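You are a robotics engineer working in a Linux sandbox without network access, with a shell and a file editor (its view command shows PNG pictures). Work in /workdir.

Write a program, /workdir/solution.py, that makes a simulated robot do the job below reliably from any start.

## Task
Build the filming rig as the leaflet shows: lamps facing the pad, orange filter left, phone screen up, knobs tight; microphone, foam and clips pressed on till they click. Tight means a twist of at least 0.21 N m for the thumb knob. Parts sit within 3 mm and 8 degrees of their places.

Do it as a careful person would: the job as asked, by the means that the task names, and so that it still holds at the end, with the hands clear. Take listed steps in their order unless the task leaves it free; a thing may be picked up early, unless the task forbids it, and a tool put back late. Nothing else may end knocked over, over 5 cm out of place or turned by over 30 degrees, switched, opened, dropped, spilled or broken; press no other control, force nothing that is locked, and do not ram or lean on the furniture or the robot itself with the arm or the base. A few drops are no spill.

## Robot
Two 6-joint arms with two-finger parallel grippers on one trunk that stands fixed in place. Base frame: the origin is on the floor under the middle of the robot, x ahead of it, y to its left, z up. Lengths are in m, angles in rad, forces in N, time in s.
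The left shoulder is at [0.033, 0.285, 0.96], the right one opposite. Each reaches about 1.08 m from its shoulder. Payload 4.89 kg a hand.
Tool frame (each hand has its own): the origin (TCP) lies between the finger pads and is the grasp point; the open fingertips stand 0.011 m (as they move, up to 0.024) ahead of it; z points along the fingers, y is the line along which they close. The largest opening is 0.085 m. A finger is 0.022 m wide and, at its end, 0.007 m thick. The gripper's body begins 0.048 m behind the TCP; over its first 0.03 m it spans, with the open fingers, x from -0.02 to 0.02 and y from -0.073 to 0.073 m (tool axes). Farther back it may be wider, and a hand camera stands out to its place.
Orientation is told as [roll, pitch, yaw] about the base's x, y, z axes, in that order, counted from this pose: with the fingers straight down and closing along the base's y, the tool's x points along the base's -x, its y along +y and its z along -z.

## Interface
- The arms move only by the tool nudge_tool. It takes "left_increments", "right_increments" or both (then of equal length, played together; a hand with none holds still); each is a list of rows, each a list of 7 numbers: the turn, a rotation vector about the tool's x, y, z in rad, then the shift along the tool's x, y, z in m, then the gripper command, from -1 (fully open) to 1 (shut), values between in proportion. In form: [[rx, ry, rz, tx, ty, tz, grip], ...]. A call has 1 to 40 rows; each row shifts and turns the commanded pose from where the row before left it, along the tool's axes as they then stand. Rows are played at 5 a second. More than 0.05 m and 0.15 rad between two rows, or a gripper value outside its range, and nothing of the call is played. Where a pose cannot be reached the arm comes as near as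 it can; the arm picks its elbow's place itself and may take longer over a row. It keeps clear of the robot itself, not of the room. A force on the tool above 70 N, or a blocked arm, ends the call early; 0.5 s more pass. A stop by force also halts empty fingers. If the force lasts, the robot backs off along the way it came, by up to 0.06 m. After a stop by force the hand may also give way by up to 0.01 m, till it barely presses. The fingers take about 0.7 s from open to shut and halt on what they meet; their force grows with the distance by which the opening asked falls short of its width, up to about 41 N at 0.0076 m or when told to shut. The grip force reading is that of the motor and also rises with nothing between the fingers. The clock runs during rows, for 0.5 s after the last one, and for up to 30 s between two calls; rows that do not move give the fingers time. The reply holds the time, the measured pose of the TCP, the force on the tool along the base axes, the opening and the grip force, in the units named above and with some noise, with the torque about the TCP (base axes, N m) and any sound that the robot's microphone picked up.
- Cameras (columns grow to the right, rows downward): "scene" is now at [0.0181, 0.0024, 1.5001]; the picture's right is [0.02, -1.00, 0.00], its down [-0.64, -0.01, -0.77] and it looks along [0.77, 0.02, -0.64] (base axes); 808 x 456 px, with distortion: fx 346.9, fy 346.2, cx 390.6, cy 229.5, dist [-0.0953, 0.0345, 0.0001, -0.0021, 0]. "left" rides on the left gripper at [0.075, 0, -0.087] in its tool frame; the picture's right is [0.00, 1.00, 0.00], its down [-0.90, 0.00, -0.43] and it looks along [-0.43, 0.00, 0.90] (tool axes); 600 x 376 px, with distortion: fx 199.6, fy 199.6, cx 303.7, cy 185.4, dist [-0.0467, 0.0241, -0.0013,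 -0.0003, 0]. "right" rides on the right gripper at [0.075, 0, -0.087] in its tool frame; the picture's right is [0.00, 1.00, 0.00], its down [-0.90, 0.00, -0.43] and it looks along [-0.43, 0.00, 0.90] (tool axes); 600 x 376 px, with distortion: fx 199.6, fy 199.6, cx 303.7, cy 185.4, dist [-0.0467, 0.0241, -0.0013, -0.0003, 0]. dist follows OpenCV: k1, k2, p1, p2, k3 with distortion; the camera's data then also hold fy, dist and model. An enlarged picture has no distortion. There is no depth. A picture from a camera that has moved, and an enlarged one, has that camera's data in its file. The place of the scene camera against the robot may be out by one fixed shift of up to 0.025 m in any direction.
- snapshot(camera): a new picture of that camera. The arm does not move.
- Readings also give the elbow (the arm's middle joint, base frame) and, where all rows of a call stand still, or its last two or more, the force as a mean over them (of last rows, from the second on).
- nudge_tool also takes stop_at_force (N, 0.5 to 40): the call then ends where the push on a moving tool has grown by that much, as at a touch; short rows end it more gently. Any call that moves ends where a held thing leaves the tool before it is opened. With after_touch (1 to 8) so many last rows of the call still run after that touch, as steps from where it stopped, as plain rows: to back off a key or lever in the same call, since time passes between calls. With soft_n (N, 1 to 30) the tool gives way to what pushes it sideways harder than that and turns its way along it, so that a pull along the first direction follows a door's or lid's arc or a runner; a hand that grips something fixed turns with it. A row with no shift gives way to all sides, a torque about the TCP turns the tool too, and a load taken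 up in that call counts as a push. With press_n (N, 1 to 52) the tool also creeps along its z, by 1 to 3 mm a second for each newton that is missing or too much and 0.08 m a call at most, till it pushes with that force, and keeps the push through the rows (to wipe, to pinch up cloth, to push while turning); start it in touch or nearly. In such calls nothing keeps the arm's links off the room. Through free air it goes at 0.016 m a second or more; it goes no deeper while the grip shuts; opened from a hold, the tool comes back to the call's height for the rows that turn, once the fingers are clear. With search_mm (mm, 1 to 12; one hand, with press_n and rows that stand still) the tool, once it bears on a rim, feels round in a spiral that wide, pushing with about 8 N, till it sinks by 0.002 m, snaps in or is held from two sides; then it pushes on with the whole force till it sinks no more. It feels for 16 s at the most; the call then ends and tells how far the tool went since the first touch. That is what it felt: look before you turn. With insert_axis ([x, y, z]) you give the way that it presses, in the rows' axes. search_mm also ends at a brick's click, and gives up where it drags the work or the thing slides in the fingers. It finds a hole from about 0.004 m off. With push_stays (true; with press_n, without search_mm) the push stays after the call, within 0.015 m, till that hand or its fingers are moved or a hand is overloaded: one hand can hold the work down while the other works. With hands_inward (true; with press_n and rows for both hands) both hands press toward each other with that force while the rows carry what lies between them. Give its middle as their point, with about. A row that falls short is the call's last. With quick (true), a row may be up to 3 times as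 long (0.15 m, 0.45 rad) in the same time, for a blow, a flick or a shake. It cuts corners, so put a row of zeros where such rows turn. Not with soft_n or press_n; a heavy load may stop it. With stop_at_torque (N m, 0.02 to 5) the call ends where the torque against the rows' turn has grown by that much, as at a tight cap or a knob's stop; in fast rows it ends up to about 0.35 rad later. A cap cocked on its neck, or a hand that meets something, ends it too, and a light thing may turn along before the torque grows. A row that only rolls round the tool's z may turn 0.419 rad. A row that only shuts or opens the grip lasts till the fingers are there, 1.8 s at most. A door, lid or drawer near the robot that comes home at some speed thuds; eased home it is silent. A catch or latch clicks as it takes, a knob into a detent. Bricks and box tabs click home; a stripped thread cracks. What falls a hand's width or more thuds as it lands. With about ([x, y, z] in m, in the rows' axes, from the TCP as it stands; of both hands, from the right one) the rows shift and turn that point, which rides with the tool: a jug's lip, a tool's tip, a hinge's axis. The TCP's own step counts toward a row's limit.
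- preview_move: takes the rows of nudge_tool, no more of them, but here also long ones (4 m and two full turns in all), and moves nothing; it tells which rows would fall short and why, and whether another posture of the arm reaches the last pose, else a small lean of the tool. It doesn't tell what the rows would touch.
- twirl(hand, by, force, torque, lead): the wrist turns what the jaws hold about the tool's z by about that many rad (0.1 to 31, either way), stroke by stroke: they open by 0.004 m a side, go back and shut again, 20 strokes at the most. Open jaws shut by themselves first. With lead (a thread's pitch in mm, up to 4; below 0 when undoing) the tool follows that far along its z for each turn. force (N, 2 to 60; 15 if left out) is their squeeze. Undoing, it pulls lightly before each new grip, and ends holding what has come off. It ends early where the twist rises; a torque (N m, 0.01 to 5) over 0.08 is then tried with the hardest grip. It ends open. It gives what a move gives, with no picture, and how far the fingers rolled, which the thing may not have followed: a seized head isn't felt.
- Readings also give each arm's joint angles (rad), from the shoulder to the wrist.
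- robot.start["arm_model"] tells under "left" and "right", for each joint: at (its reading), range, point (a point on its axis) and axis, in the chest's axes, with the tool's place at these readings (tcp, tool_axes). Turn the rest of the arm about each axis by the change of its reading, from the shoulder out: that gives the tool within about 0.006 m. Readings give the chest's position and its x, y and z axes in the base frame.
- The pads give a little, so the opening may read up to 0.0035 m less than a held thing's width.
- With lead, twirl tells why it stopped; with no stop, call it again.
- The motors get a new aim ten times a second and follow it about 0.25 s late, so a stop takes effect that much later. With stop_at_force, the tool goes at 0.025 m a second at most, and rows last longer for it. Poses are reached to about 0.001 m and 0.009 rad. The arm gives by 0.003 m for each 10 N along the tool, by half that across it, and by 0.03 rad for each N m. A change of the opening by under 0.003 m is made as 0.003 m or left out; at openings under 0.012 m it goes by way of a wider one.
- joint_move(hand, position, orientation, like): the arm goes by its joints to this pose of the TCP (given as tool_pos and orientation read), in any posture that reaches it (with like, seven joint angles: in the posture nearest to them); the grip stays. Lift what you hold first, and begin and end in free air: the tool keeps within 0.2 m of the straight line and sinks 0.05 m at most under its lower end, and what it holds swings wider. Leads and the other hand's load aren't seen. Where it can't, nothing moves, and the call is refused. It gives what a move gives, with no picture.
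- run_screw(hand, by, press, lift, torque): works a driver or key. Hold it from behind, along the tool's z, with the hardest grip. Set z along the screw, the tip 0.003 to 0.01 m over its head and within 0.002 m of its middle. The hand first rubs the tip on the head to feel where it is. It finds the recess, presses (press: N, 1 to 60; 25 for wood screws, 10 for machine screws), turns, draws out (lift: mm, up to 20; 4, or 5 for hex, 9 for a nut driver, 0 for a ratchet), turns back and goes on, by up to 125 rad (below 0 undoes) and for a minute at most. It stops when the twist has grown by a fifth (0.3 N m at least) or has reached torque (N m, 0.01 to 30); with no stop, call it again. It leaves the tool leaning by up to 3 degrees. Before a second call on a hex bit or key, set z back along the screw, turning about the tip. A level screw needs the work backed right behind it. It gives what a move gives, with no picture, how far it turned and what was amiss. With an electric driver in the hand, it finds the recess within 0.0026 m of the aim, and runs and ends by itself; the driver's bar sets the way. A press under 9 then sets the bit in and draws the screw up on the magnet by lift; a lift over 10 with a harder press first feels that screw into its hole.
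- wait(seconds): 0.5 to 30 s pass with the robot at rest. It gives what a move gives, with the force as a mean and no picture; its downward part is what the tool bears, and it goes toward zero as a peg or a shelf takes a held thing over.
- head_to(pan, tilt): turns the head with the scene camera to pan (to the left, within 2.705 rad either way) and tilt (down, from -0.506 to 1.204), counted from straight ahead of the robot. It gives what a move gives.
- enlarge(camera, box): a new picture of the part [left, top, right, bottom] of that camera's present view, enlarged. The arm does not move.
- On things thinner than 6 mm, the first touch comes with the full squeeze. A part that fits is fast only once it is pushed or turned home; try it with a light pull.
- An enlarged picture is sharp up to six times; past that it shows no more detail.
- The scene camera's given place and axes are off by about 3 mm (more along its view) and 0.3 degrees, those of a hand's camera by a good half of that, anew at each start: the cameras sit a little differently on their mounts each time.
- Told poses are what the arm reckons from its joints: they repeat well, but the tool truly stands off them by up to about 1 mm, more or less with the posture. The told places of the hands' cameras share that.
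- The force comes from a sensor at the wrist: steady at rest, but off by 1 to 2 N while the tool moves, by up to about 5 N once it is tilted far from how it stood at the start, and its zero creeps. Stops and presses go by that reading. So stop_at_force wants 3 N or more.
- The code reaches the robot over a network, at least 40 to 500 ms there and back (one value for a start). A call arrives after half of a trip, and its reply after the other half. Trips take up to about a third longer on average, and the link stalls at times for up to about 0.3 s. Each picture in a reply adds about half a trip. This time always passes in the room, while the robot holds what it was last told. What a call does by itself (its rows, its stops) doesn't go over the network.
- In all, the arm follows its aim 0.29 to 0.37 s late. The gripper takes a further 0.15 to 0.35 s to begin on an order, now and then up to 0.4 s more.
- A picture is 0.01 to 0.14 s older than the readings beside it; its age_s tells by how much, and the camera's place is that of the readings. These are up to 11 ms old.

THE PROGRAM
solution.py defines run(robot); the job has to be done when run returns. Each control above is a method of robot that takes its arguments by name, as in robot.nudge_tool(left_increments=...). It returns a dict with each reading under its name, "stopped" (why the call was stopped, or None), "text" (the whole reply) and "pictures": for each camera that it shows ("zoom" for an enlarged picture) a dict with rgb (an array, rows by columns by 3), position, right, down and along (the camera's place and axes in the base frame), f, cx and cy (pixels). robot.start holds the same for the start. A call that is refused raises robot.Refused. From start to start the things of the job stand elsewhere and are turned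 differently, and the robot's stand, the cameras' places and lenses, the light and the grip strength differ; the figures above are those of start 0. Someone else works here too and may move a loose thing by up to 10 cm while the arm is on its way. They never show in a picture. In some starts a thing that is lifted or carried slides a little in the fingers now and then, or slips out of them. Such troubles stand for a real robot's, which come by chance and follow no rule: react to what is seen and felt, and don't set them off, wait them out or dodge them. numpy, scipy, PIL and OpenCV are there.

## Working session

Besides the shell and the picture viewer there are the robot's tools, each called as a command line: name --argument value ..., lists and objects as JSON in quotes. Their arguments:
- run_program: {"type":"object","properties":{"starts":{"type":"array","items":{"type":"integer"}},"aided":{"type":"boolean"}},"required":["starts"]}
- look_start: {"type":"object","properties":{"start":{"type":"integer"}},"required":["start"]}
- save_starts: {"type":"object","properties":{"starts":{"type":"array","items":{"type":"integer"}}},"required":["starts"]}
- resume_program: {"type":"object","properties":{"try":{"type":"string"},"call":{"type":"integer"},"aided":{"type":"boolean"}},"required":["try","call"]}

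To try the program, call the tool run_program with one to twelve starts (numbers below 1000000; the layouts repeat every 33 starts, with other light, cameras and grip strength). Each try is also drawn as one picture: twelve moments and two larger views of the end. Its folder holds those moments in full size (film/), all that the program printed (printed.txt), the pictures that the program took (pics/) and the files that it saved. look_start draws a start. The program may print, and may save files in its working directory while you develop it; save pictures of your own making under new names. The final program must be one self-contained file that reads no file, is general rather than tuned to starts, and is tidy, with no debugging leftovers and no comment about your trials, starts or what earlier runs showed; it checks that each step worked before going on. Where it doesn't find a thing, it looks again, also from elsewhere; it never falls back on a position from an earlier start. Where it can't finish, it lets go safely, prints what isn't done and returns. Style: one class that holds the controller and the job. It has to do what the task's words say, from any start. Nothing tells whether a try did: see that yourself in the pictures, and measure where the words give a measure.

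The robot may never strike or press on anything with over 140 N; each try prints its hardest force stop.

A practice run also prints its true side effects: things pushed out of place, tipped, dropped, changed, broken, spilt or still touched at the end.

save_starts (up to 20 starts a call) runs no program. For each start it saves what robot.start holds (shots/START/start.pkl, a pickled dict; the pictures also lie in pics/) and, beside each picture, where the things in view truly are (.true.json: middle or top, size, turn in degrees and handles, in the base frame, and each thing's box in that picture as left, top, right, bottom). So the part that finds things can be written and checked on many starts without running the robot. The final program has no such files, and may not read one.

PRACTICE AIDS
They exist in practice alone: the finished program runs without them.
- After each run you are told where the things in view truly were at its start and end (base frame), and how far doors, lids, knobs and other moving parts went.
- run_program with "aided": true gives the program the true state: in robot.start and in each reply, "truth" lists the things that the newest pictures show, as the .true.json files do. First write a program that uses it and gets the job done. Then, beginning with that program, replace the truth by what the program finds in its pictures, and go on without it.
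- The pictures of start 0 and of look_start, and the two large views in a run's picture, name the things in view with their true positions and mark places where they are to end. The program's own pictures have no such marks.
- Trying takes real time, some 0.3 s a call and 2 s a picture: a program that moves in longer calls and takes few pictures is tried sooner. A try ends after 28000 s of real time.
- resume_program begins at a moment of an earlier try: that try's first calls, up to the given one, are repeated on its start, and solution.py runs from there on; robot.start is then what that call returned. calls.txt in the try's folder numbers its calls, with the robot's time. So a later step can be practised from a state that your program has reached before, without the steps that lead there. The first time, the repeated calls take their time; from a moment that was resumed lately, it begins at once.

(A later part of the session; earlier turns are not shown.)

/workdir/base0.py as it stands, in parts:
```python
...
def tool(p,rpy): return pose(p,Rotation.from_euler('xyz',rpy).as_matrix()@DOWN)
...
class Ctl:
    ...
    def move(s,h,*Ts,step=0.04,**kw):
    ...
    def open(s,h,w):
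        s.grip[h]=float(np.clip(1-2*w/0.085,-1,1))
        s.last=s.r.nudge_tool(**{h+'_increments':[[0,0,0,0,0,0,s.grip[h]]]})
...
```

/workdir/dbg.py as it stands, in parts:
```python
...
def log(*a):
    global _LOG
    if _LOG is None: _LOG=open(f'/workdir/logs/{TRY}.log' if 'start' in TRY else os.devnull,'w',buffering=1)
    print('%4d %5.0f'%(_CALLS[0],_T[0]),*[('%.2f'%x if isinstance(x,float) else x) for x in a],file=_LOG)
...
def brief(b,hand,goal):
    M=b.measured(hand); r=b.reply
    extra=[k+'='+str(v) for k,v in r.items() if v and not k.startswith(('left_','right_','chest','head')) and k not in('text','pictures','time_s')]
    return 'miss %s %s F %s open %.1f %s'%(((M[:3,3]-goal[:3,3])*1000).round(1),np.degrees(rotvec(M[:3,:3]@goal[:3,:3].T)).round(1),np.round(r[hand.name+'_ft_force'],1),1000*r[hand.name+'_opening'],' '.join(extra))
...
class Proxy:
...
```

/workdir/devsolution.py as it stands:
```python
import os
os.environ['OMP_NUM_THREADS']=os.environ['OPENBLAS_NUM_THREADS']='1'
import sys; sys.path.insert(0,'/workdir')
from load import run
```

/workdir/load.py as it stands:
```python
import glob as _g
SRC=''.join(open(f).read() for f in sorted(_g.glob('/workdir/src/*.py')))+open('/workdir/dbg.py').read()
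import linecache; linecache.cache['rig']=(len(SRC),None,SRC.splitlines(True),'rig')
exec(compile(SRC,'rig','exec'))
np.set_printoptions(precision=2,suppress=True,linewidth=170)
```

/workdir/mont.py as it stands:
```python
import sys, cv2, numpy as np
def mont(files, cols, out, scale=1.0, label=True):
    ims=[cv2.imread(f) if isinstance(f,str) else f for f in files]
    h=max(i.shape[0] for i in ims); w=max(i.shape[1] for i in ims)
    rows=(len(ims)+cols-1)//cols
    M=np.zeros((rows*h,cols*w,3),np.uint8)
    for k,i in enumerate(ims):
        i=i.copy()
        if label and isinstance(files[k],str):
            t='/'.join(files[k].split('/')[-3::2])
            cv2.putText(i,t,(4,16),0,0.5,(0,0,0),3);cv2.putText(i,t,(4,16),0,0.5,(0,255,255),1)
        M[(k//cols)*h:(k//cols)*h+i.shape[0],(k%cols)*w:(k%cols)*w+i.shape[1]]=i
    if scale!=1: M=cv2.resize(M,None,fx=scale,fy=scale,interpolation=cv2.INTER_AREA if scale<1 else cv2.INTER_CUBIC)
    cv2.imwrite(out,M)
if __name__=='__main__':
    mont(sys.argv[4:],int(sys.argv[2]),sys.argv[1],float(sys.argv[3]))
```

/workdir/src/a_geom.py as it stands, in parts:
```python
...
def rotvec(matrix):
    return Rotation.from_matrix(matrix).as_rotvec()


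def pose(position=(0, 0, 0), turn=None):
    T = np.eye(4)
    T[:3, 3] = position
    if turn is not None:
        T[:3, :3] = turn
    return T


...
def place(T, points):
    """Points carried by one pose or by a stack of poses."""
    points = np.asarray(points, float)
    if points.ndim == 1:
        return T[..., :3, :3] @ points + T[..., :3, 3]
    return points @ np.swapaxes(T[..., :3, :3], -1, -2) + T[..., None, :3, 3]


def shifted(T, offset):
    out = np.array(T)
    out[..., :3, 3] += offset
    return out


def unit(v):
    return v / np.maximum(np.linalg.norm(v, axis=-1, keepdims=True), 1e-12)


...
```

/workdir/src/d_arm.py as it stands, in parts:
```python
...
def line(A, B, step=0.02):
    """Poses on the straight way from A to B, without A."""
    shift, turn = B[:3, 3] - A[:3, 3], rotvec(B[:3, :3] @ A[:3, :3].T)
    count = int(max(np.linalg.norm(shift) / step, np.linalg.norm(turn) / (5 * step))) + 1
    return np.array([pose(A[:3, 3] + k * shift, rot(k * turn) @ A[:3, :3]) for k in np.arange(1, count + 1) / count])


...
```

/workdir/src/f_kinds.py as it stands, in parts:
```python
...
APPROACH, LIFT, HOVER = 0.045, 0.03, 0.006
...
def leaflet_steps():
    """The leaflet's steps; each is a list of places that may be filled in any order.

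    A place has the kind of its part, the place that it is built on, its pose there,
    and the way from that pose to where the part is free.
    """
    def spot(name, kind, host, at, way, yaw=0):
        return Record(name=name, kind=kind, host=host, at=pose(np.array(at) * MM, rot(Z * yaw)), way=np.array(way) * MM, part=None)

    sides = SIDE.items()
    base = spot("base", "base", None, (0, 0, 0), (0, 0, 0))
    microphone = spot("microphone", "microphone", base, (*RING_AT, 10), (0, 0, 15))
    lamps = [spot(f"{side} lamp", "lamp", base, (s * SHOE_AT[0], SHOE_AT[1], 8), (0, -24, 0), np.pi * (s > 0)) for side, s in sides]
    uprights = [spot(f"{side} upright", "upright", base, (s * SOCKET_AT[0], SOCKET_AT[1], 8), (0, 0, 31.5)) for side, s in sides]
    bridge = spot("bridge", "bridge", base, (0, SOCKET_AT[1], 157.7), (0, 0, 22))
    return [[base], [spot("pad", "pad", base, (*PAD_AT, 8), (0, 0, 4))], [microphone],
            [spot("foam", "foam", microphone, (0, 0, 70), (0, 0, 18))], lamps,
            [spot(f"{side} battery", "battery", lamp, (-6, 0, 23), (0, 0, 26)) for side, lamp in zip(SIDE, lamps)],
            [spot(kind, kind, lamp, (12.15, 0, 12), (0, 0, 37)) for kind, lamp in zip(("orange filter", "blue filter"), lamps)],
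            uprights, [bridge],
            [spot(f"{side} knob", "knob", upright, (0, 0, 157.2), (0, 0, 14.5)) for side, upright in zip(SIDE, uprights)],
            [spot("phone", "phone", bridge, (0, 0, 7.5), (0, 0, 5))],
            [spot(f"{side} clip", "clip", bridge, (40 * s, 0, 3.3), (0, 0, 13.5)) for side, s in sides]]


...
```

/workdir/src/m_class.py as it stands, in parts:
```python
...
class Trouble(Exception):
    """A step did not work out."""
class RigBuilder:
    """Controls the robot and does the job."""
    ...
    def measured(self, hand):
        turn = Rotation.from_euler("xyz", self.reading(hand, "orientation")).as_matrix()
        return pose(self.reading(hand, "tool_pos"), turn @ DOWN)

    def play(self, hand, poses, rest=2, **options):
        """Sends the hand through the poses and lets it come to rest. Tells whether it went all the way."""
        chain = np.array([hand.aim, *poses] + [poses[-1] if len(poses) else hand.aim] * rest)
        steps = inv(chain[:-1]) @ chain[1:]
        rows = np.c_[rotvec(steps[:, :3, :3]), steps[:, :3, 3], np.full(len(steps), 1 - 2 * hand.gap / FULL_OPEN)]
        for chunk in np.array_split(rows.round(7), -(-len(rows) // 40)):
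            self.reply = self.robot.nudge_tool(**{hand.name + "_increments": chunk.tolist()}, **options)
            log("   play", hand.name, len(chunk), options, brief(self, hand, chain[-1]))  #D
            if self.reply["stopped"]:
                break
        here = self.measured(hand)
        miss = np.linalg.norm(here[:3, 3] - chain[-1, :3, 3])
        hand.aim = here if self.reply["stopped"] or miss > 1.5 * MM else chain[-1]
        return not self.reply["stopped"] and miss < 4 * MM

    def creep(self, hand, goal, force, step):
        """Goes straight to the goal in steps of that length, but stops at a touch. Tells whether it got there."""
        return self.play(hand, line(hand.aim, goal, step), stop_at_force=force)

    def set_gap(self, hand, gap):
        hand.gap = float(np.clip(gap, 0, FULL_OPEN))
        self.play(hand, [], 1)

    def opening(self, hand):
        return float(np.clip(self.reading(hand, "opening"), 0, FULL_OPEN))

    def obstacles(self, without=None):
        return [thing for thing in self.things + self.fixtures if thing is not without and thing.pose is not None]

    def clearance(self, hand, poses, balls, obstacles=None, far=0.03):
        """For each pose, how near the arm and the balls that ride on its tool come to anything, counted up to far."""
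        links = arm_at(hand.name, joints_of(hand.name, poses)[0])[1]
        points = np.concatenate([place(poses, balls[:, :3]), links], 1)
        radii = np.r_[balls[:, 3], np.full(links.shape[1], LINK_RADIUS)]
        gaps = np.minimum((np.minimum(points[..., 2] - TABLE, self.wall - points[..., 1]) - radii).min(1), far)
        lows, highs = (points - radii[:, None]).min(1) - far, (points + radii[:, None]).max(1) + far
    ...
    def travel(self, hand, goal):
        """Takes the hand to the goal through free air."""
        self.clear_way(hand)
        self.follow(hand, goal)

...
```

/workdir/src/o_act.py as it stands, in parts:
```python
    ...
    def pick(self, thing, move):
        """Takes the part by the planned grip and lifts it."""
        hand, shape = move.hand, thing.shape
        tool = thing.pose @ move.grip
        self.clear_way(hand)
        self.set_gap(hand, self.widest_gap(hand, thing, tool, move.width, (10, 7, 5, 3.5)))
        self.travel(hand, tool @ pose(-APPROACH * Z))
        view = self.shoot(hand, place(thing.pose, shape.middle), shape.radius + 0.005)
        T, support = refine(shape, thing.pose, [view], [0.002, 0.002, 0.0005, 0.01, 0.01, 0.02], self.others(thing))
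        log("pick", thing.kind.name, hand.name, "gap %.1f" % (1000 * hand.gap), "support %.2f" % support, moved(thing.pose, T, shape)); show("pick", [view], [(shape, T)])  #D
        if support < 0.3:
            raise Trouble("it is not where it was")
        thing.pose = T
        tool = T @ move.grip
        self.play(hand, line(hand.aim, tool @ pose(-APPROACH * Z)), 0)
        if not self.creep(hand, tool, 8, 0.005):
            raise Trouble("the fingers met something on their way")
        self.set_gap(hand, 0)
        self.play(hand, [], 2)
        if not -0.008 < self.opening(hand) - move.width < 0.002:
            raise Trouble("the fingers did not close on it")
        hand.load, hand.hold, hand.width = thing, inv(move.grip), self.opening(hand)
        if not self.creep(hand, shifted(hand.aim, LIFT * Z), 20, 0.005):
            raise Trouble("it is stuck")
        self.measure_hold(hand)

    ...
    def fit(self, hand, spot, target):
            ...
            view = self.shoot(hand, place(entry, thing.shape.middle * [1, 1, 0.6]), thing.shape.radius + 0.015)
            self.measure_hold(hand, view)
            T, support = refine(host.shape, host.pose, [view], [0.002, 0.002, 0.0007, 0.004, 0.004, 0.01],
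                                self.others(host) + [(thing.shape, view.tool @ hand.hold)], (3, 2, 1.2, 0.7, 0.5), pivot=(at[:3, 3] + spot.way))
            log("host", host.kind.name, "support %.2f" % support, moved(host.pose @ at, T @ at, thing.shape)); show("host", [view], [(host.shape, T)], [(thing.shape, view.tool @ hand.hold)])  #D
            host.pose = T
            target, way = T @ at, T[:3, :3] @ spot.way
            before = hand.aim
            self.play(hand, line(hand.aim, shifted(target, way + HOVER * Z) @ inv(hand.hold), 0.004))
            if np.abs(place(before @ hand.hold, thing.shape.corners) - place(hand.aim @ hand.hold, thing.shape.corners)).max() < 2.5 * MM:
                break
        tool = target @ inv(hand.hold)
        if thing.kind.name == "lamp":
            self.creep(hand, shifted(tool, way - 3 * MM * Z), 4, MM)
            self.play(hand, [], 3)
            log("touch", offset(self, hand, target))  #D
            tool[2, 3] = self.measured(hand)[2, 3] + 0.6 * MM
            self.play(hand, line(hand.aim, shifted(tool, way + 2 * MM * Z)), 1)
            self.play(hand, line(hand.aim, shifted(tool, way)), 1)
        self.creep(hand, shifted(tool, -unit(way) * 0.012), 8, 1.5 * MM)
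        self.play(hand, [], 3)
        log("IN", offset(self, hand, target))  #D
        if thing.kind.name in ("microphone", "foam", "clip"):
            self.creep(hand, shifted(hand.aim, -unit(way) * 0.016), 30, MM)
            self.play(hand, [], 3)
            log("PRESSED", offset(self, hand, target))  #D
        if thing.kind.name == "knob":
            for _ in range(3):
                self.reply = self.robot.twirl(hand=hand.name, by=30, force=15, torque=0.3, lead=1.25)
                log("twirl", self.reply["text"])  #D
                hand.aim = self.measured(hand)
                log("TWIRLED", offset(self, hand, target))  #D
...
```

```bash
cd /workdir && python - <<'E'
import re
s=open('src/m_class.py').read()
old=s[s.index("        here = self.measured(hand)\n        miss"):s.index("    def creep(")]
new='''        here = self.measured(hand)
        miss = np.linalg.norm(here[:3, 3] - chain[-1, :3, 3])
        if "as far along as the tool got" in (self.reply["stopped"] or ""):
            way = np.concatenate([chain[:1]] + [line(A, B, 0.1 * MM) for A, B in zip(chain, chain[1:])])
            hand.aim = way[np.linalg.norm(inv(here) @ way - np.eye(4), axis=1).dot([0.05, 0.05, 0.05, 1]).argmin()]
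        else:
            hand.aim = here if self.reply["stopped"] else chain[-1]
        return not self.reply["stopped"] and miss < 4 * MM

    def settle(self, hand, goal, back, tip=0 * Z):
        """Brings the tool, and above all the given point of it, exactly to a near goal, coming from the side of back.

        The motors ignore small changes of their aim, so the way ends with a clear step.
        """
        before = shifted(goal @ pose(tip, rot(0.024 * Z)) @ pose(-tip), 2.6 * MM * unit(back))
        for _ in range(4):
            self.play(hand, [*line(hand.aim, before, 0.004), before, goal], 3)
            here = self.measured(hand)
            miss = place(here, tip) - place(goal, tip)
            log("   settle", 1000 * miss, np.degrees(rotvec(here[:3, :3] @ goal[:3, :3].T)))  #D
            if np.linalg.norm(np.cross(miss, unit(back))) < 0.2 * MM and np.abs(inv(here) @ goal - np.eye(4)).max() < 0.005:
                break
            hand.aim = here

'''
s=s.replace(old,new)
open('src/m_class.py','w').write(s)

s=open('src/o_act.py').read()
s=s.replace('''        self.play(hand, line(hand.aim, tool @ pose(-APPROACH * Z)), 0)
        if not self.creep(hand, tool, 8, 0.005):
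            raise Trouble("the fingers met something on their way")
        self.set_gap(hand, 0)
        self.play(hand, [], 2)
        if not -0.008 < self.opening(hand) - move.width < 0.002:''','''        self.settle(hand, tool @ pose(-APPROACH * Z), -tool[:3, 2])
        if not self.creep(hand, tool, 8, 0.005):
            raise Trouble("the fingers met something on their way")
        self.set_gap(hand, move.width - 0.006 if thing.kind.name == "foam" else 0)
        self.play(hand, [], 2)
        if not -0.008 < self.opening(hand) - move.width < 0.002:''')
s=s.replace('''            self.play(hand, line(hand.aim, shifted(target, way + HOVER * Z) @ inv(hand.hold), 0.004))
''','''            self.settle(hand, shifted(target, way + HOVER * Z) @ inv(hand.hold), Z, hand.hold[:3, 3])
''')
s=s.replace('''        self.creep(hand, shifted(tool, -unit(way) * 0.012), 8, 1.5 * MM)''','''        self.creep(hand, shifted(tool, -unit(way) * 0.012), 6, 1.3 * MM)''')
s=s.replace('''            self.creep(hand, shifted(hand.aim, -unit(way) * 0.016), 30, MM)''','''            self.creep(hand, shifted(tool, -unit(way) * 0.006), 20, MM)''')
open('src/o_act.py','w').write(s)

s=open('dbg.py').read()
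s=s.replace('''if v and not k.startswith(('left_','right_','chest','head'))''','''if v and not k.startswith(('left','right','chest','head','stopped in'))''').replace("k+'='+str(v) for","k+'='+str(v).replace('the force on the tool changed by as much as was asked','FORCE').replace(\"; the commanded pose now lies on the row's line, as far along as the tool got\",'') for")
open('dbg.py','w').write(s)
s=open('src/f_kinds.py').read()
s=s.replace("(*PAD_AT, 8), (0, 0, 4)","(*PAD_AT, 9), (0, 0, 3)")
open('src/f_kinds.py','w').write(s)
E
echo '{"15": ["012_start15", 87]}' > resume.json; python -c "import load"
```

```text
(no output)
```

resume_program --try "012_start15" --call 87

```text
start 15: the program ran to its end; ended at 307 s after 30 calls; force stops 0; side effects: rig foam is still touched; picture: runs/014_start15/film.png
truly, at the start (base frame, m): rig base middle [0.798, 0.137, 0.76], turned 175.0 degrees; linen stage pad middle [0.862, 0.456, 0.754], turned -84.0 degrees; shoe lamp middle [0.648, 0.325, 0.772], turned 147.0 degrees; lamp battery middle [0.635, 0.435, 0.767], turned 135.0 degrees; orange lamp filter middle [0.74, 0.431, 0.774], turned -86.0 degrees; rig upright middle [0.9, 0.356, 0.834], turned -86.0 degrees; shoe lamp middle [0.67, -0.128, 0.772], turned 121.0 degrees; lamp battery middle [0.76, -0.096, 0.767], turned -83.0 degrees; blue lamp filter middle [0.76, -0.141, 0.774], turned -87.0 degrees; rig upright middle [0.91, -0.047, 0.834], turned -87.0 degrees; phone bridge middle [0.705, 0.538, 0.754], turned -173.0 degrees; phone middle [0.751, -0.246, 0.76], turned 3.0 degrees; microphone middle [0.911, -0.237, 0.792], turned -87.0 degrees; foam windshield middle [0.676, -0.057, 0.765], turned 135.0 degrees; thumb knob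 middle [0.734, 0.342, 0.757], turned 34.0 degrees; phone clip middle [0.807, 0.331, 0.753], turned -18.0 degrees
truly, at the end (base frame, m): rig base middle [0.798, 0.137, 0.76], turned 175.0 degrees; linen stage pad middle [0.798, 0.147, 0.756], turned -5.0 degrees; shoe lamp middle [0.648, 0.325, 0.772], turned 147.0 degrees; lamp battery middle [0.635, 0.435, 0.767], turned 135.0 degrees; orange lamp filter middle [0.74, 0.431, 0.774], turned -86.0 degrees; rig upright middle [0.9, 0.356, 0.834], turned -86.0 degrees; shoe lamp middle [0.67, -0.128, 0.772], turned 121.0 degrees; lamp battery middle [0.76, -0.096, 0.767], turned -83.0 degrees; blue lamp filter middle [0.76, -0.141, 0.774], turned -87.0 degrees; rig upright middle [0.91, -0.047, 0.834], turned -87.0 degrees; phone bridge middle [0.705, 0.538, 0.754], turned -173.0 degrees; phone middle [0.751, -0.246, 0.76], turned 3.0 degrees; microphone middle [0.737, 0.078, 0.794], turned 91.0 degrees; foam windshield middle [0.737, 0.075, 0.857], turned -51.0 degrees; thumb knob middle [0.734, 0.342, 0.757], turned 34.0 degrees; phone clip middle [0.807, 0.331, 0.753], turned -18.0 degrees
~~~~~~^^^^^^^^^^^^^^^^^^^^^^^^^^^^^^
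  File "rig", line 1391, in fit
    self.measure_hold(hand) if thing.kind.name != "knob" else None
    ~~~~~~~~~~~~~~~~~^^^^^^
  File "rig", line 1321, in measure_hold
    raise Trouble("it slipped out of the fingers")
load.Trouble: it slipped out of the fingers
```

```bash
cd /workdir && cut -c1-200 logs/014_start15.log | head -50; python mont.py tmp/a.png 3 1 runs/014_start15/ov/*h*.jpg
```

```text
  87     0 ==== checkpoint foam real 80 cpu 6
  88   231    play right 11 {} miss [-0.  -0.6  0.1] [ 0.  -0.3  0.2] F [-0.2  0.3 -1.3] open 33.7 
  90   234    play right 9 {} miss [ 0.9 -0.1 -0.2] [-0.  -0.1 -0.1] F [-0.6 -0.1  0.2] open 33.7 
  91   234 inspect foam share 0.96 support 1.00 d [-0.  -0.7 -0.3] r [ -0.1  -0.2 -16.2] at [676. -57. 765.] up [ 0. -0.  1.] low 747.7
  91   234 PLAN foam 0.44 left 1 tilt [0.19 1.43] w 0.03
  92   241    play right 22 {} miss [ 0.7 -1.6 -1.9] [0.2 0.1 0.3] F [0.2 0.1 0.4] open 33.7 
  93   243    play left 1 {} miss [ 0.2  0.1 -0.3] [0. 0. 0.] F [-0.3  0.4  0.4] open 50.0 
  94   250    play left 29 {} miss [0.1 0.  0.1] [0.1 0.2 0. ] F [0.  0.  0.5] open 50.0 
  95   250 pick foam left gap 50.0 support 1.00 d [ 0.5 -1.2 -0. ] r [-0.  0.  0.]
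  96   253    play left 7 {} miss [0.5 0.2 0.2] [-0.   0.1  0. ] F [0.3 0.7 0.1] open 50.0 
  96   253    settle [0.47 0.18 0.17] [-0.01  0.14  0.  ]
  97   255    play left 7 {} miss [-0.1  0.1  0.4] [ 0.1 -0.1 -0.2] F [0.5 0.6 0.2] open 50.0 
  97   255    settle [-0.13  0.08  0.37] [ 0.12 -0.09 -0.17]
  98   259    play left 11 {'stop_at_force': 8} miss [-0.1 -0.1  0.1] [ 0.1 -0.1 -0.2] F [-0.3  0.7  0.4] open 50.0 
  99   260    play left 1 {} miss [-0.  -0.1  0.6] [ 0.1 -0.1 -0.2] F [-0.1  0.9  1.7] open 25.2 
 100   262    play left 2 {} miss [-0.  -0.1  0.6] [ 0.1 -0.1 -0.2] F [0.3 0.6 1.8] open 25.2 
 101   265    play left 9 {'stop_at_force': 20} miss [-0.1  0.1  0.3] [ 0.1 -0.1 -0.2] F [-0.5  0.  -0.4] open 25.2 
 102   265 hold [0.52 0.38 0.58] d [-0.8  0.  12.1] r [ -0.  -17.1   0. ] open 25.2
 103   274    play left 36 {} miss [-0.2 -0.3  0.1] [-0.2 -0.3 -0.2] F [-0.1  0.3  1. ] open 25.2 
 104   274 hold [0.64 0.77 0.44] d [-6.7  0.1  9.3] r [-0.1  8.7 -0. ] open 25.2
 104   274 host microphone support 0.00 d [0. 0. 0.] r [0. 0. 0.]
 105   278    play left 13 {} miss [-0.4 -0.5  0.1] [ 0.2 -0.2  0.1] F [-0.5  0.6  0.5] open 25.2 
 105   278    settle [-0.17 -0.34  0.12] [ 0.23 -0.24  0.09]
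 106   280    play left 7 {} miss [0.1 0.5 0. ] [-0.4  0.2  0. ] F [-0.4  0.1  0.5] open 25.2 
 106   280    settle [-0.07  0.15  0.07] [-0.36  0.21  0.02]
 107   283    play left 7 {} miss [ 0.1 -0.6 -0.1] [ 0.2 -0.1  0. ] F [ 0.  -0.3  0.4] open 25.2 
 107   283    settle [ 0.22 -0.48 -0.07] [ 0.19 -0.12  0.01]
 108   285    play left 7 {} miss [0.1 0.5 0.4] [-0.2 -0.3 -0.2] F [-0.8  0.3  0.4] open 25.2 
 108   285    settle [0.37 0.26 0.46] [-0.23 -0.31 -0.23]
 109   285 hold [0.72 0.73 0.52] d [-0.1  0.   0.3] r [-0.  -0.1 -0. ] open 25.2
 109   285 host microphone support 0.83 d [ 0.  -0.5  0. ] r [-0.  0. -0.]
 110   288    play left 6 {} miss [-0.1 -0.3 -0.8] [0.2 0.2 0.1] F [-0.1  0.   0.8] open 25.2 
 110   288    settle [-0.22 -0.12 -0.77] [0.24 0.19 0.14]
 111   291    play left 7 {} miss [ 0.  -0.1  0.1] [-0.2  0.1 -0.1] F [0.  0.1 0.3] open 25.2 
 111   291    settle [-0.07 -0.28  0.16] [-0.16  0.11 -0.13]
 112   293    play left 7 {} miss [-0.2  0.4  0.1] [0.2 0.  0.2] F [-0.1 -0.4  0.6] open 25.2 
 112   293    settle [-0.17  0.56  0.13] [0.23 0.02 0.17]
 113   296    play left 7 {} miss [0.  0.1 0.5] [-0.2 -0.2 -0.1] F [-0.6  0.   0.5] open 25.2 
 113   296    settle [ 0.18 -0.1   0.56] [-0.19 -0.17 -0.08]
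 114   302    play left 31 {'stop_at_force': 6} miss [0.3 0.7 8.3] [ 0.1 -0.1 -0.1] F [0.  0.3 2.2] open 29.2 stopped=stopped in row 27 (left hand): FORCE
 115   303    play left 3 {} miss [0.3 0.5 0.1] [ 0.  -0.  -0.1] F [-0.3  0.1  1.5] open 29.2 
 115   303 IN off [-0.4 -0.5 -3.5] r [ 0.   0.1 -0.1] F [-0.2  0.2  1.4]
 116   306    play left 5 {'stop_at_force': 20} miss [0.5 0.7 2.2] [-0.  -0.2 -0.1] F [-0.9  0.4  6.9] open 29.2 
 117   307    play left 3 {} miss [0.6 0.8 2.1] [ 0.1 -0.2 -0.1] F [-0.4  0.7  6.7] open 29.2 
 117   307 PRESSED off [-0.7 -0.9 -3.8] r [-0.1  0.2 -0.1] F [-0.6  0.7  6.8]
 117   307 Traceback (most recent call last):
  File "rig", line 1504, in run
    b.build()
    ~~~~~~~^^
  File "rig", line 1438, in build
```

View /workdir/tmp/a.png

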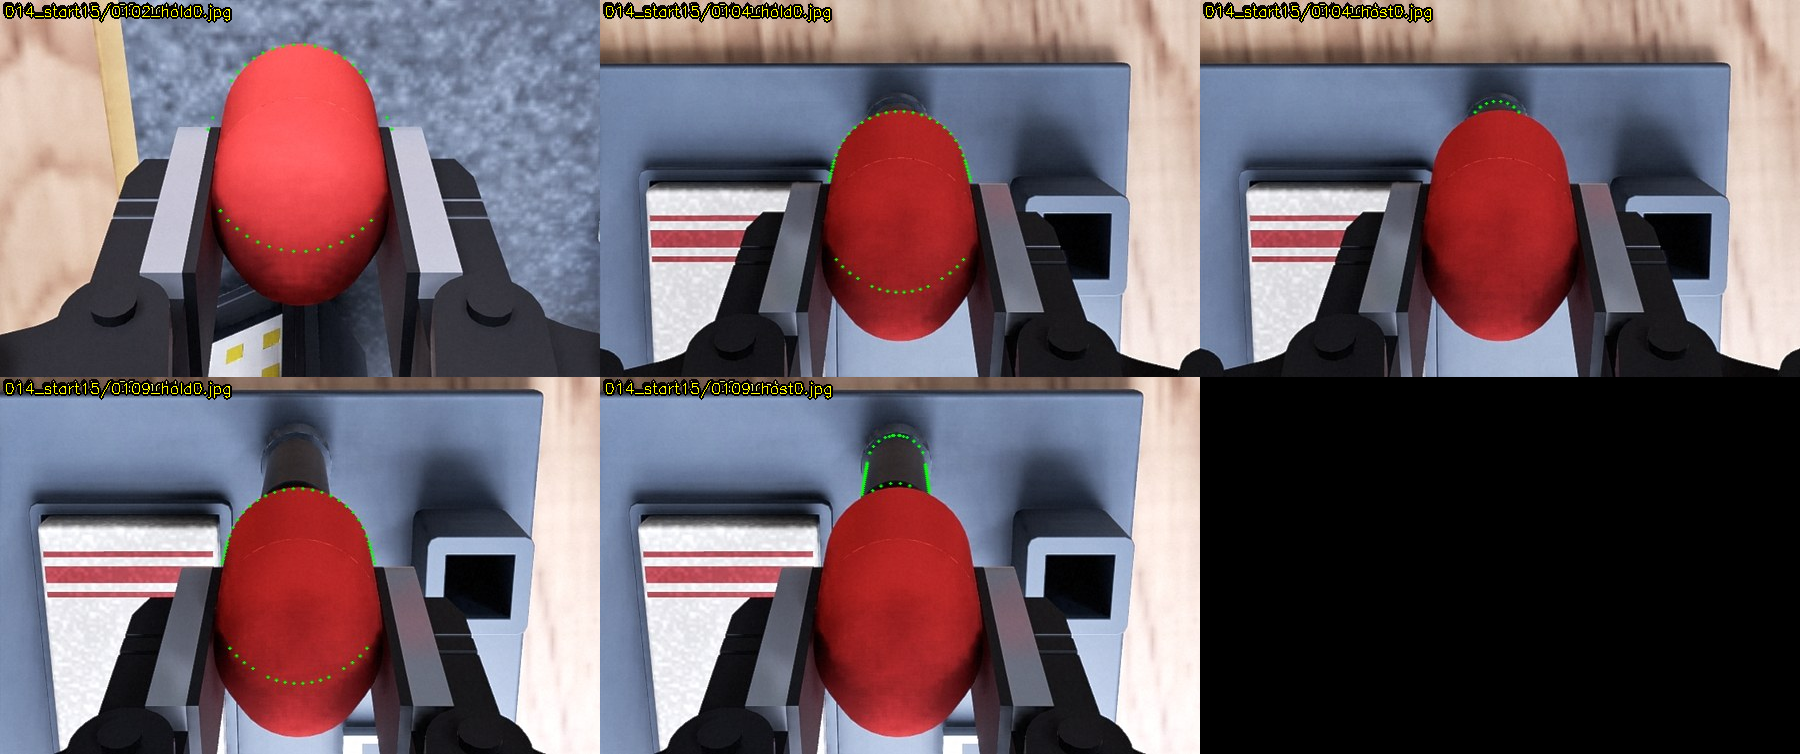

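```bash
cd /workdir && cut -c1-420 logs/exp15.log
```

```text
steps x .3
[-0.7, 0.0, -0.3, -0.6, -0.9, -0.3, -0.5, -0.8, -1.1]
steps y .3
[-0.4, -0.8, -0.5, -0.8, -1.1, -0.3, -0.6, -0.9, -0.4]
steps z -1.5
[ 0.3 -0.4  0.5] [ 0.12  0.22 -0.06]
[ 0.3 -0.3 -0.2] [ 0.12  0.22 -0.06]
[ 0.2 -0.3 -0.2] [ 0.12  0.22 -0.06]
[ 0.1 -0.4 -0.1] [ 0.12  0.22 -0.06]
[ 0.2 -0.4 -0.2] [ 0.12  0.22 -0.06]
[ 0.3 -0.3 -0.1] [ 0.12  0.22 -0.06]
[ 0.1 -0.4  0.1] [ 0.12  0.22 -0.06]
[ 0.1 -0.6  0.1] [ 0.12  0.22 -0.06]
rot z .15deg
[0.09, 0.24, -0.12, 0.03, 0.18, 0.33, -0.04, 0.11, 0.26]
rot y .15deg
[0.35, 0.39, 0.07, 0.09, 0.24, 0.22, 0.22, 0.33, 0.04]
20: [-0.3 -0.7 -0.1]|[-0.01  0.15 -0.14]; 14: [ 0.6  0.4 -0.2]|[ 0.   -0.05  0.14]; 10: [-0.4  0.1  0.2]|[ 0.   -0.05  0.14]; 7: [0.6 0.2 0.2]|[ 0.   -0.05  0.14]; 4: [-0.2 -0.5 -0.6]|[ 0.   -0.05 -0.38]; 0: [-0.6 -0.1 -0.1]|[ 0.   -0.05  0.14]; -10: [-0.3  0.   0.3]|[ 0.   -0.05  0.14]
20: [-0.4  0.3 -0.8]|[-0.03 -0.12  0.06]; 14: [0.1 0.2 0.8]|[-0.03 -0.12  0.06]; 10: [ 0.6 -0.4 -0.7]|[-0.11  0.31  0.05]; 7: [0.  0.3 0.2]|[-0.06 -0.07  0.06]; 4: [-0.2  0.3 -0.1]|[-0.06 -0.07  0.06]; 0: [0.  0.1 0.2]|[ 0.45 -0.    0.05]; -10: [-0.1 -0.8  0.7]|[ 0.45 -0.    0.05]
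20: [-0.2 -0.1 -0.1]|[0.03 0.12 0.23]; 14: [ 0.  -0.3  0. ]|[ 0.08  0.15 -0.29]; 10: [ 0.2 -0.1 -0.5]|[-0.09 -0.22 -0.01]; 7: [-0.1  0.7  0.6]|[-0.09 -0.22 -0.01]; 4: [ 0.1 -0.2  0.2]|[ 0.13  0.18 -0.  ]; 0: [ 0.2 -0.1 -0.9]|[ 0.13  0.18 -0.  ]; -10: [ 0.1 -0.  -0.7]|[ 0.13  0.18 -0.  ]
20: [-0.2 -0.2 -0. ]|[0.06 0.01 0.01]; 14: [ 0.3 -0.2 -0.9]|[0.06 0.01 0.01]; 10: [ 0.4 -0.4  0.3]|[0.06 0.01 0.01]; 7: [-0.8  0.2 -0.1]|[0.06 0.01 0.01]; 4: [0.7 0.7 0.4]|[0.06 0.01 0.01]; 0: [ 0.1 -0.5  0.2]|[-0.39 -0.04  0.05]; -10: [-0.1 -0.6 -0.1]|[-0.39 -0.04  0.05]
time_s: 140.6
left_tool_pos: [0.7581, 0.1703, 0.9373]
left_orientation: [0.103, -0.197, 0.644]
left_ft_force: [0.2, 0.5, -0.2]
left_mean force: [0.17, 0.54, -0.25]
left_ft_torque: [-0.1, 0.02, 0.0]
left_opening: 0.0853
left_grasp_force: 0.0
left_joint angles: [0.232, 0.648, 0.0, 1.262, 1.957, 1.787, 0.881]
left_elbow: [0.3079, 0.3541, 1.299]
right_tool_pos: [0.4203, -0.4198, 1.0994]
right_orientation: [0.0, -0.002, 0.0]
right_ft_force: [0.0, -0.3, 0.4]
right_mean force: [-0.08, -0.13, 0.47]
right_ft_torque: [0.06, 0.0, 0.0]
right_opening: 0.0853
right_grasp_force: 0.1
right_joint angles: [-0.38, -0.38, 0.0, 1.984, 1.606, 1.571, -0.382]
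right_elbow: [-0.084, -0.3552, 1.3549]
left joints allow a turn about the tool's z of: [3.84, -2.094]
chest position: [0.0, 0.0, 0.9598]
chest axes: [[1.0, 0.0, 0.0], [0.0, 1.0, 0.0], [0.0, 0.0, 1.0]]
head pan, tilt: [0.201, 0.726]
```

```bash
cd /workdir && cat > solution.py <<'E'
import os,sys; sys.path.insert(0,'/workdir')
import load,pickle
from load import *
def run(robot):
    b=RigBuilder(Proxy(robot)); h=b.hands['left']; load.log=lambda *a:None
    base=pose((0.75,0.15,0.95),rot(Z*.6)@DOWN)
    b.travel(h,base); D={}
    def go(tag,T,step=.02,rest=3,**o):
        b.play(h,line(h.aim,T,step),rest,**o); D.setdefault(tag,[]).append((T,b.measured(h),b.reply['left_joint angles']))
    rng=np.random.default_rng(0)
    for k in range(20): go('A',shifted(base,X*.0002*k))
    for k in range(20): go('B',shifted(base,X*.0038+np.array([-.15,.1,.05])*.001*k))
    for k in range(40): go('C',shifted(base,rng.uniform(-.004,.004,3)))
    for k in range(20): go('D',pose(base[:3,3],rot(np.array([.1,.06,.03])*k*np.pi/180)@base[:3,:3]))
    for k in range(40): go('E',pose(base[:3,3],rot(rng.uniform(-.03,.03,3))@base[:3,:3]))
    for k in range(12): go('F',shifted(base,np.array([.0,.1,-1.3*3])*.001*k),.0013)
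    pickle.dump((base,D),open('/workdir/tmp/exp.pkl','wb'))
E
```

```text
(no output)
```

run_program --starts '[15]'

```text
start 15: the program ran to its end; ended at 297 s after 154 calls; force stops 0; side effects: none; picture: runs/015_start15/film.png
truly, at the start (base frame, m): rig base middle [0.798, 0.137, 0.76], turned 175.0 degrees; linen stage pad middle [0.862, 0.456, 0.754], turned -84.0 degrees; shoe lamp middle [0.648, 0.325, 0.772], turned 147.0 degrees; lamp battery middle [0.635, 0.435, 0.767], turned 135.0 degrees; orange lamp filter middle [0.74, 0.431, 0.774], turned -86.0 degrees; rig upright middle [0.9, 0.356, 0.834], turned -86.0 degrees; shoe lamp middle [0.67, -0.128, 0.772], turned 121.0 degrees; lamp battery middle [0.76, -0.096, 0.767], turned -83.0 degrees; blue lamp filter middle [0.76, -0.141, 0.774], turned -87.0 degrees; rig upright middle [0.91, -0.047, 0.834], turned -87.0 degrees; phone bridge middle [0.705, 0.538, 0.754], turned -173.0 degrees; phone middle [0.751, -0.246, 0.76], turned 3.0 degrees; microphone middle [0.911, -0.237, 0.792], turned -87.0 degrees; foam windshield middle [0.676, -0.057, 0.765], turned 135.0 degrees; thumb knob middle [0.734, 0.342, 0.757], turned 34.0 degrees; phone clip middle [0.807, 0.331, 0.753], turned -18.0 degrees
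truly, at the end (base frame, m): rig base middle [0.798, 0.137, 0.76], turned 175.0 degrees; linen stage pad middle [0.862, 0.456, 0.754], turned -84.0 degrees; shoe lamp middle [0.648, 0.325, 0.772], turned 147.0 degrees; lamp battery middle [0.635, 0.435, 0.767], turned 135.0 degrees; orange lamp filter middle [0.74, 0.431, 0.774], turned -86.0 degrees; rig upright middle [0.9, 0.356, 0.834], turned -86.0 degrees; shoe lamp middle [0.67, -0.128, 0.772], turned 121.0 degrees; lamp battery middle [0.76, -0.096, 0.767], turned -83.0 degrees; blue lamp filter middle [0.76, -0.141, 0.774], turned -87.0 degrees; rig upright middle [0.91, -0.047, 0.834], turned -87.0 degrees; phone bridge middle [0.705, 0.538, 0.754], turned -173.0 degrees; phone middle [0.751, -0.246, 0.76], turned 3.0 degrees; microphone middle [0.911, -0.237, 0.792], turned -87.0 degrees; foam windshield middle [0.676, -0.057, 0.765], turned 135.0 degrees; thumb knob middle [0.734, 0.342, 0.757], turned 34.0 degrees; phone clip middle [0.807, 0.331, 0.753], turned -18.0 degrees
```

```bash
cd /workdir && cp devsolution.py solution.py && cat > tmp/ana.py <<'E'
import sys; sys.path.insert(0,'/workdir')
from load import *
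base,D=pickle.load(open('tmp/exp.pkl','rb'))
for t in 'ABCF':
    print(t)
    for T,M,q in D[t][:22]: print(((T[:3,3]-base[:3,3])*1000).round(2),((M[:3,3]-base[:3,3])*1000).round(1),((M[:3,3]-T[:3,3])*1000).round(1))
for t in 'DE':
    print(t)
    for T,M,q in D[t][:20]: print((rotvec(T[:3,:3]@base[:3,:3].T)*1000).round(1),(rotvec(M[:3,:3]@base[:3,:3].T)*1000).round(0),((M[:3,3]-T[:3,3])*1000).round(1))
E
python tmp/ana.py
```

```text
A
[0. 0. 0.] [-0.3  0.2 -0.1] [-0.3  0.2 -0.1]
[0.2 0.  0. ] [-0.3  0.2 -0.1] [-0.5  0.2 -0.1]
[0.4 0.  0. ] [-0.3  0.2 -0.1] [-0.7  0.2 -0.1]
[0.6 0.  0. ] [0.6 0.6 0. ] [0.  0.6 0. ]
[0.8 0.  0. ] [0.6 0.6 0.1] [-0.2  0.6  0.1]
[1. 0. 0.] [0.6 0.6 0.1] [-0.4  0.6  0.1]
[1.2 0.  0. ] [0.6 0.6 0.1] [-0.6  0.6  0.1]
[1.4 0.  0. ] [1.4 0.5 0.1] [0.  0.5 0.1]
[1.6 0.  0. ] [1.4 0.5 0.1] [-0.2  0.5  0.1]
[1.8 0.  0. ] [1.4 0.5 0.1] [-0.4  0.5  0.1]
[2. 0. 0.] [ 2.3  0.8 -0.1] [ 0.3  0.8 -0.1]
[2.2 0.  0. ] [ 2.3  0.8 -0.1] [ 0.1  0.8 -0.1]
[2.4 0.  0. ] [ 2.3  0.8 -0.1] [-0.1  0.8 -0.1]
[2.6 0.  0. ] [ 2.3  0.8 -0.1] [-0.3  0.8 -0.1]
[2.8 0.  0. ] [3.4 1.  0.1] [0.6 1.  0.1]
[3. 0. 0.] [3.4 1.  0.2] [0.4 1.  0.2]
[3.2 0.  0. ] [3.4 1.  0.2] [0.2 1.  0.2]
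[3.4 0.  0. ] [3.4 1.  0.2] [0.  1.  0.2]
[3.6 0.  0. ] [3.4 1.  0.2] [-0.2  1.   0.2]
[3.8 0.  0. ] [4.  1.1 0. ] [0.2 1.1 0. ]
B
[3.8 0.  0. ] [4.  1.1 0.1] [0.2 1.1 0.1]
[3.65 0.1  0.05] [4.  1.1 0.1] [0.3 1.  0. ]
[3.5 0.2 0.1] [4.  1.1 0.1] [0.5 0.9 0. ]
[3.35 0.3  0.15] [3.3 1.  0.2] [-0.   0.7  0.1]
[3.2 0.4 0.2] [3.2 1.  0.2] [0.  0.6 0. ]
[3.05 0.5  0.25] [3.3 1.  0.2] [ 0.2  0.5 -0. ]
[2.9 0.6 0.3] [3.2 1.8 0.1] [ 0.3  1.2 -0.2]
[2.75 0.7  0.35] [3.1 1.8 0.1] [ 0.3  1.1 -0.2]
[2.6 0.8 0.4] [2.6 2.  0.6] [0.  1.2 0.2]
[2.45 0.9  0.45] [2.6 1.9 0.6] [0.2 1.  0.2]
[2.3 1.  0.5] [2.6 1.9 0.6] [0.3 0.9 0.1]
[2.15 1.1  0.55] [2.6 1.9 0.6] [0.5 0.8 0. ]
[2.  1.2 0.6] [1.8 1.8 1.4] [-0.2  0.6  0.8]
[1.85 1.3  0.65] [1.8 1.8 1.3] [-0.   0.5  0.7]
[1.7 1.4 0.7] [1.7 2.3 1.3] [0.  0.9 0.6]
[1.55 1.5  0.75] [1.7 2.3 1.3] [0.1 0.8 0.6]
[1.4 1.6 0.8] [0.6 2.2 1.4] [-0.8  0.6  0.6]
[1.25 1.7  0.85] [0.6 2.2 1.4] [-0.6  0.5  0.6]
[1.1 1.8 0.9] [0.6 2.2 1.4] [-0.5  0.4  0.5]
[0.95 1.9  0.95] [0.2 2.7 2.1] [-0.8  0.8  1.1]
C
[ 1.1  -1.84 -3.67] [ 0.1 -0.5 -3. ] [-1.   1.3  0.7]
[-3.87  2.51  3.3 ] [-4.6  3.6  4.2] [-0.7  1.1  0.9]
[0.85 1.84 0.35] [-0.1  2.5  1.2] [-1.   0.7  0.9]
[ 3.48  2.53 -3.98] [ 2.9  4.  -2.6] [-0.6  1.5  1.4]
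[ 2.86 -3.73  1.84] [ 2.1 -2.9  2.8] [-0.8  0.8  1. ]
[-2.59  2.91  0.33] [-3.4  4.1  1.1] [-0.8  1.2  0.8]
[-1.6  -0.62 -3.77] [-2.  -0.1 -2.5] [-0.4  0.5  1.3]
[-3.01  1.36  1.18] [-3.8  2.5  2.4] [-0.8  1.1  1.2]
[ 0.92 -0.93  3.98] [-0.2  0.   5. ] [-1.1  0.9  1. ]
[3.85 1.48 1.2 ] [3.5 2.8 2.1] [-0.3  1.3  0.9]
[ 1.51 -0.89 -2.92] [ 0.7  0.2 -2. ] [-0.8  1.1  0.9]
[ 1.77  0.2  -1.52] [ 0.7  1.1 -1. ] [-1.1  0.9  0.5]
[-0.11  3.12  3.47] [-1.   4.   4.3] [-0.9  0.9  0.8]
[-1.14  0.57 -1.43] [-1.5  1.7  0. ] [-0.4  1.1  1.4]
[ 0.75 -1.3  -0.87] [-0.4 -0.2  0. ] [-1.2  1.1  0.9]
[ 3.12 -2.18  0.99] [ 2.8 -1.2  1.9] [-0.3  1.   0.9]
[-3.33  2.66  2.3 ] [-3.9  3.6  3.8] [-0.6  0.9  1.5]
[-2.09  3.01 -3.53] [-3.   3.9 -2.3] [-0.9  0.9  1.2]
[-1.31 -2.8  -0.4 ] [-2.2 -2.1  0.4] [-0.9  0.7  0.8]
[ 2.37 -2.15 -3.58] [ 2.2 -1.3 -2.6] [-0.2  0.9  1. ]
[-0.76 -2.41 -3.27] [-1.2 -0.9 -2.5] [-0.4  1.5  0.8]
[ 0.64 -1.61  1.38] [-0.2 -0.9  2.5] [-0.8  0.7  1.1]
F
[0. 0. 0.] [-1.2  1.6  1.2] [-1.2  1.6  1.2]
[ 0.   0.1 -3.9] [-1.   1.7 -3. ] [-1.   1.6  0.9]
[ 0.   0.2 -7.8] [-0.9  1.7 -6.9] [-0.9  1.5  0.9]
[  0.    0.3 -11.7] [ -1.2   1.6 -11.3] [-1.2  1.3  0.4]
[  0.    0.4 -15.6] [ -1.2   1.7 -14.8] [-1.2  1.3  0.8]
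[  0.    0.5 -19.5] [ -1.    1.5 -19.1] [-1.   1.   0.4]
[  0.    0.6 -23.4] [ -1.    1.4 -23.2] [-1.   0.8  0.2]
[  0.    0.7 -27.3] [ -0.9   1.6 -27.2] [-0.9  0.9  0.1]
[  0.    0.8 -31.2] [ -1.    1.2 -31. ] [-1.   0.4  0.2]
[  0.    0.9 -35.1] [ -0.8   1.4 -35. ] [-0.8  0.5  0.1]
[  0.   1. -39.] [ -1.    1.6 -38.8] [-1.   0.6  0.2]
[  0.    1.1 -42.9] [ -0.9   1.5 -42.7] [-0.9  0.4  0.2]
D
[0. 0. 0.] [ 3. -1. -3.] [-1.5  1.2  1.2]
[1.7 1.  0.5] [ 3. -1. -3.] [-1.4  1.2  1.2]
[3.5 2.1 1. ] [ 3. -1. -3.] [-1.4  1.2  1.2]
[5.2 3.1 1.6] [ 3. -1. -3.] [-1.5  1.2  1.2]
[7.  4.2 2.1] [ 3. -1. -3.] [-1.5  1.2  1.2]
[8.7 5.2 2.6] [7. 5. 4.] [-1.3  1.2  1.3]
[10.5  6.3  3.1] [7. 5. 4.] [-1.3  1.2  1.3]
[12.2  7.3  3.7] [15.  6.  4.] [-1.3  1.1  1.3]
[14.   8.4  4.2] [15.  6.  4.] [-1.3  1.1  1.3]
[15.7  9.4  4.7] [15.  6.  4.] [-1.3  1.1  1.3]
[17.5 10.5  5.2] [15.  6.  4.] [-1.3  1.1  1.3]
[19.2 11.5  5.8] [15.  6.  4.] [-1.3  1.1  1.3]
[20.9 12.6  6.3] [22. 18.  4.] [-1.2  1.   1.3]
[22.7 13.6  6.8] [22. 18.  4.] [-1.2  1.   1.4]
[24.4 14.7  7.3] [22. 18.  4.] [-1.2  1.   1.3]
[26.2 15.7  7.9] [22. 18.  4.] [-1.2  1.   1.4]
[27.9 16.8  8.4] [27. 16.  9.] [-1.1  0.9  1.5]
[29.7 17.8  8.9] [27. 16.  9.] [-1.2  0.9  1.5]
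[31.4 18.8  9.4] [36. 18.  9.] [-1.1  0.8  1.4]
[33.2 19.9  9.9] [36. 18.  9.] [-1.1  0.8  1.5]
E
[-9.3 -4.2 28. ] [-5. -6. 26.] [-1.4  1.2  1.5]
[  3.7 -14.5 -15.5] [  5. -14. -12.] [-0.5  1.3  1.2]
[ 23.3 -16.4 -22.5] [ 25. -17. -21.] [-0.6  1.1  1.3]
[-12.7   5.2   3.2] [-13.   2.   4.] [-1.1  1.6  1.1]
[ 18.6   3.6 -12.7] [ 17.   0. -14.] [-1.1  1.3  1.2]
[-5.2 19.1  7.6] [-3. 17.  9.] [-0.7  1.5  1.5]
[27.5 -7.8  3.2] [29. -5.  4.] [-0.9  1.3  1.2]
[  5.6  20.9 -21.3] [  7.  24. -20.] [-0.6  1.4  1.4]
[ -5.6  24.6 -27.4] [ -6.  21. -29.] [-0.6  1.5  1.4]
[19.4 -5.1 19.8] [17. -7. 20.] [-1.   1.3  1. ]
[-29.4  -8.1 -25.3] [-28.  -8. -26.] [-0.8  1.7  1.2]
[  9.2 -13.6  12.2] [ 10. -18.   9.] [-0.9  1.2  1.1]
[ 26.6 -22.4  21.9] [ 26. -25.  23.] [-0.9  1.1  1.3]
[-26.4  -7.2  -4.2] [-25.  -8.  -5.] [-0.7  1.4  1.3]
[-0.7 28.6 16.5] [ 5. 26. 18.] [-1.3  1.1  1.2]
[-11.5 -13.8  21.8] [-10. -13.  18.] [-1.3  1.3  1.3]
[22.9  0.6 -9.3] [24.  2. -8.] [-1.3  1.1  1.3]
[ 29.7 -11.  -19. ] [ 28. -13. -16.] [-0.7  1.2  1. ]
[22.8 18.7 10.1] [21. 15. 11.] [-1.3  0.6  1.1]
[27.5 25.5 14.9] [28. 24. 11.] [-1.5  1.7  1.2]
```

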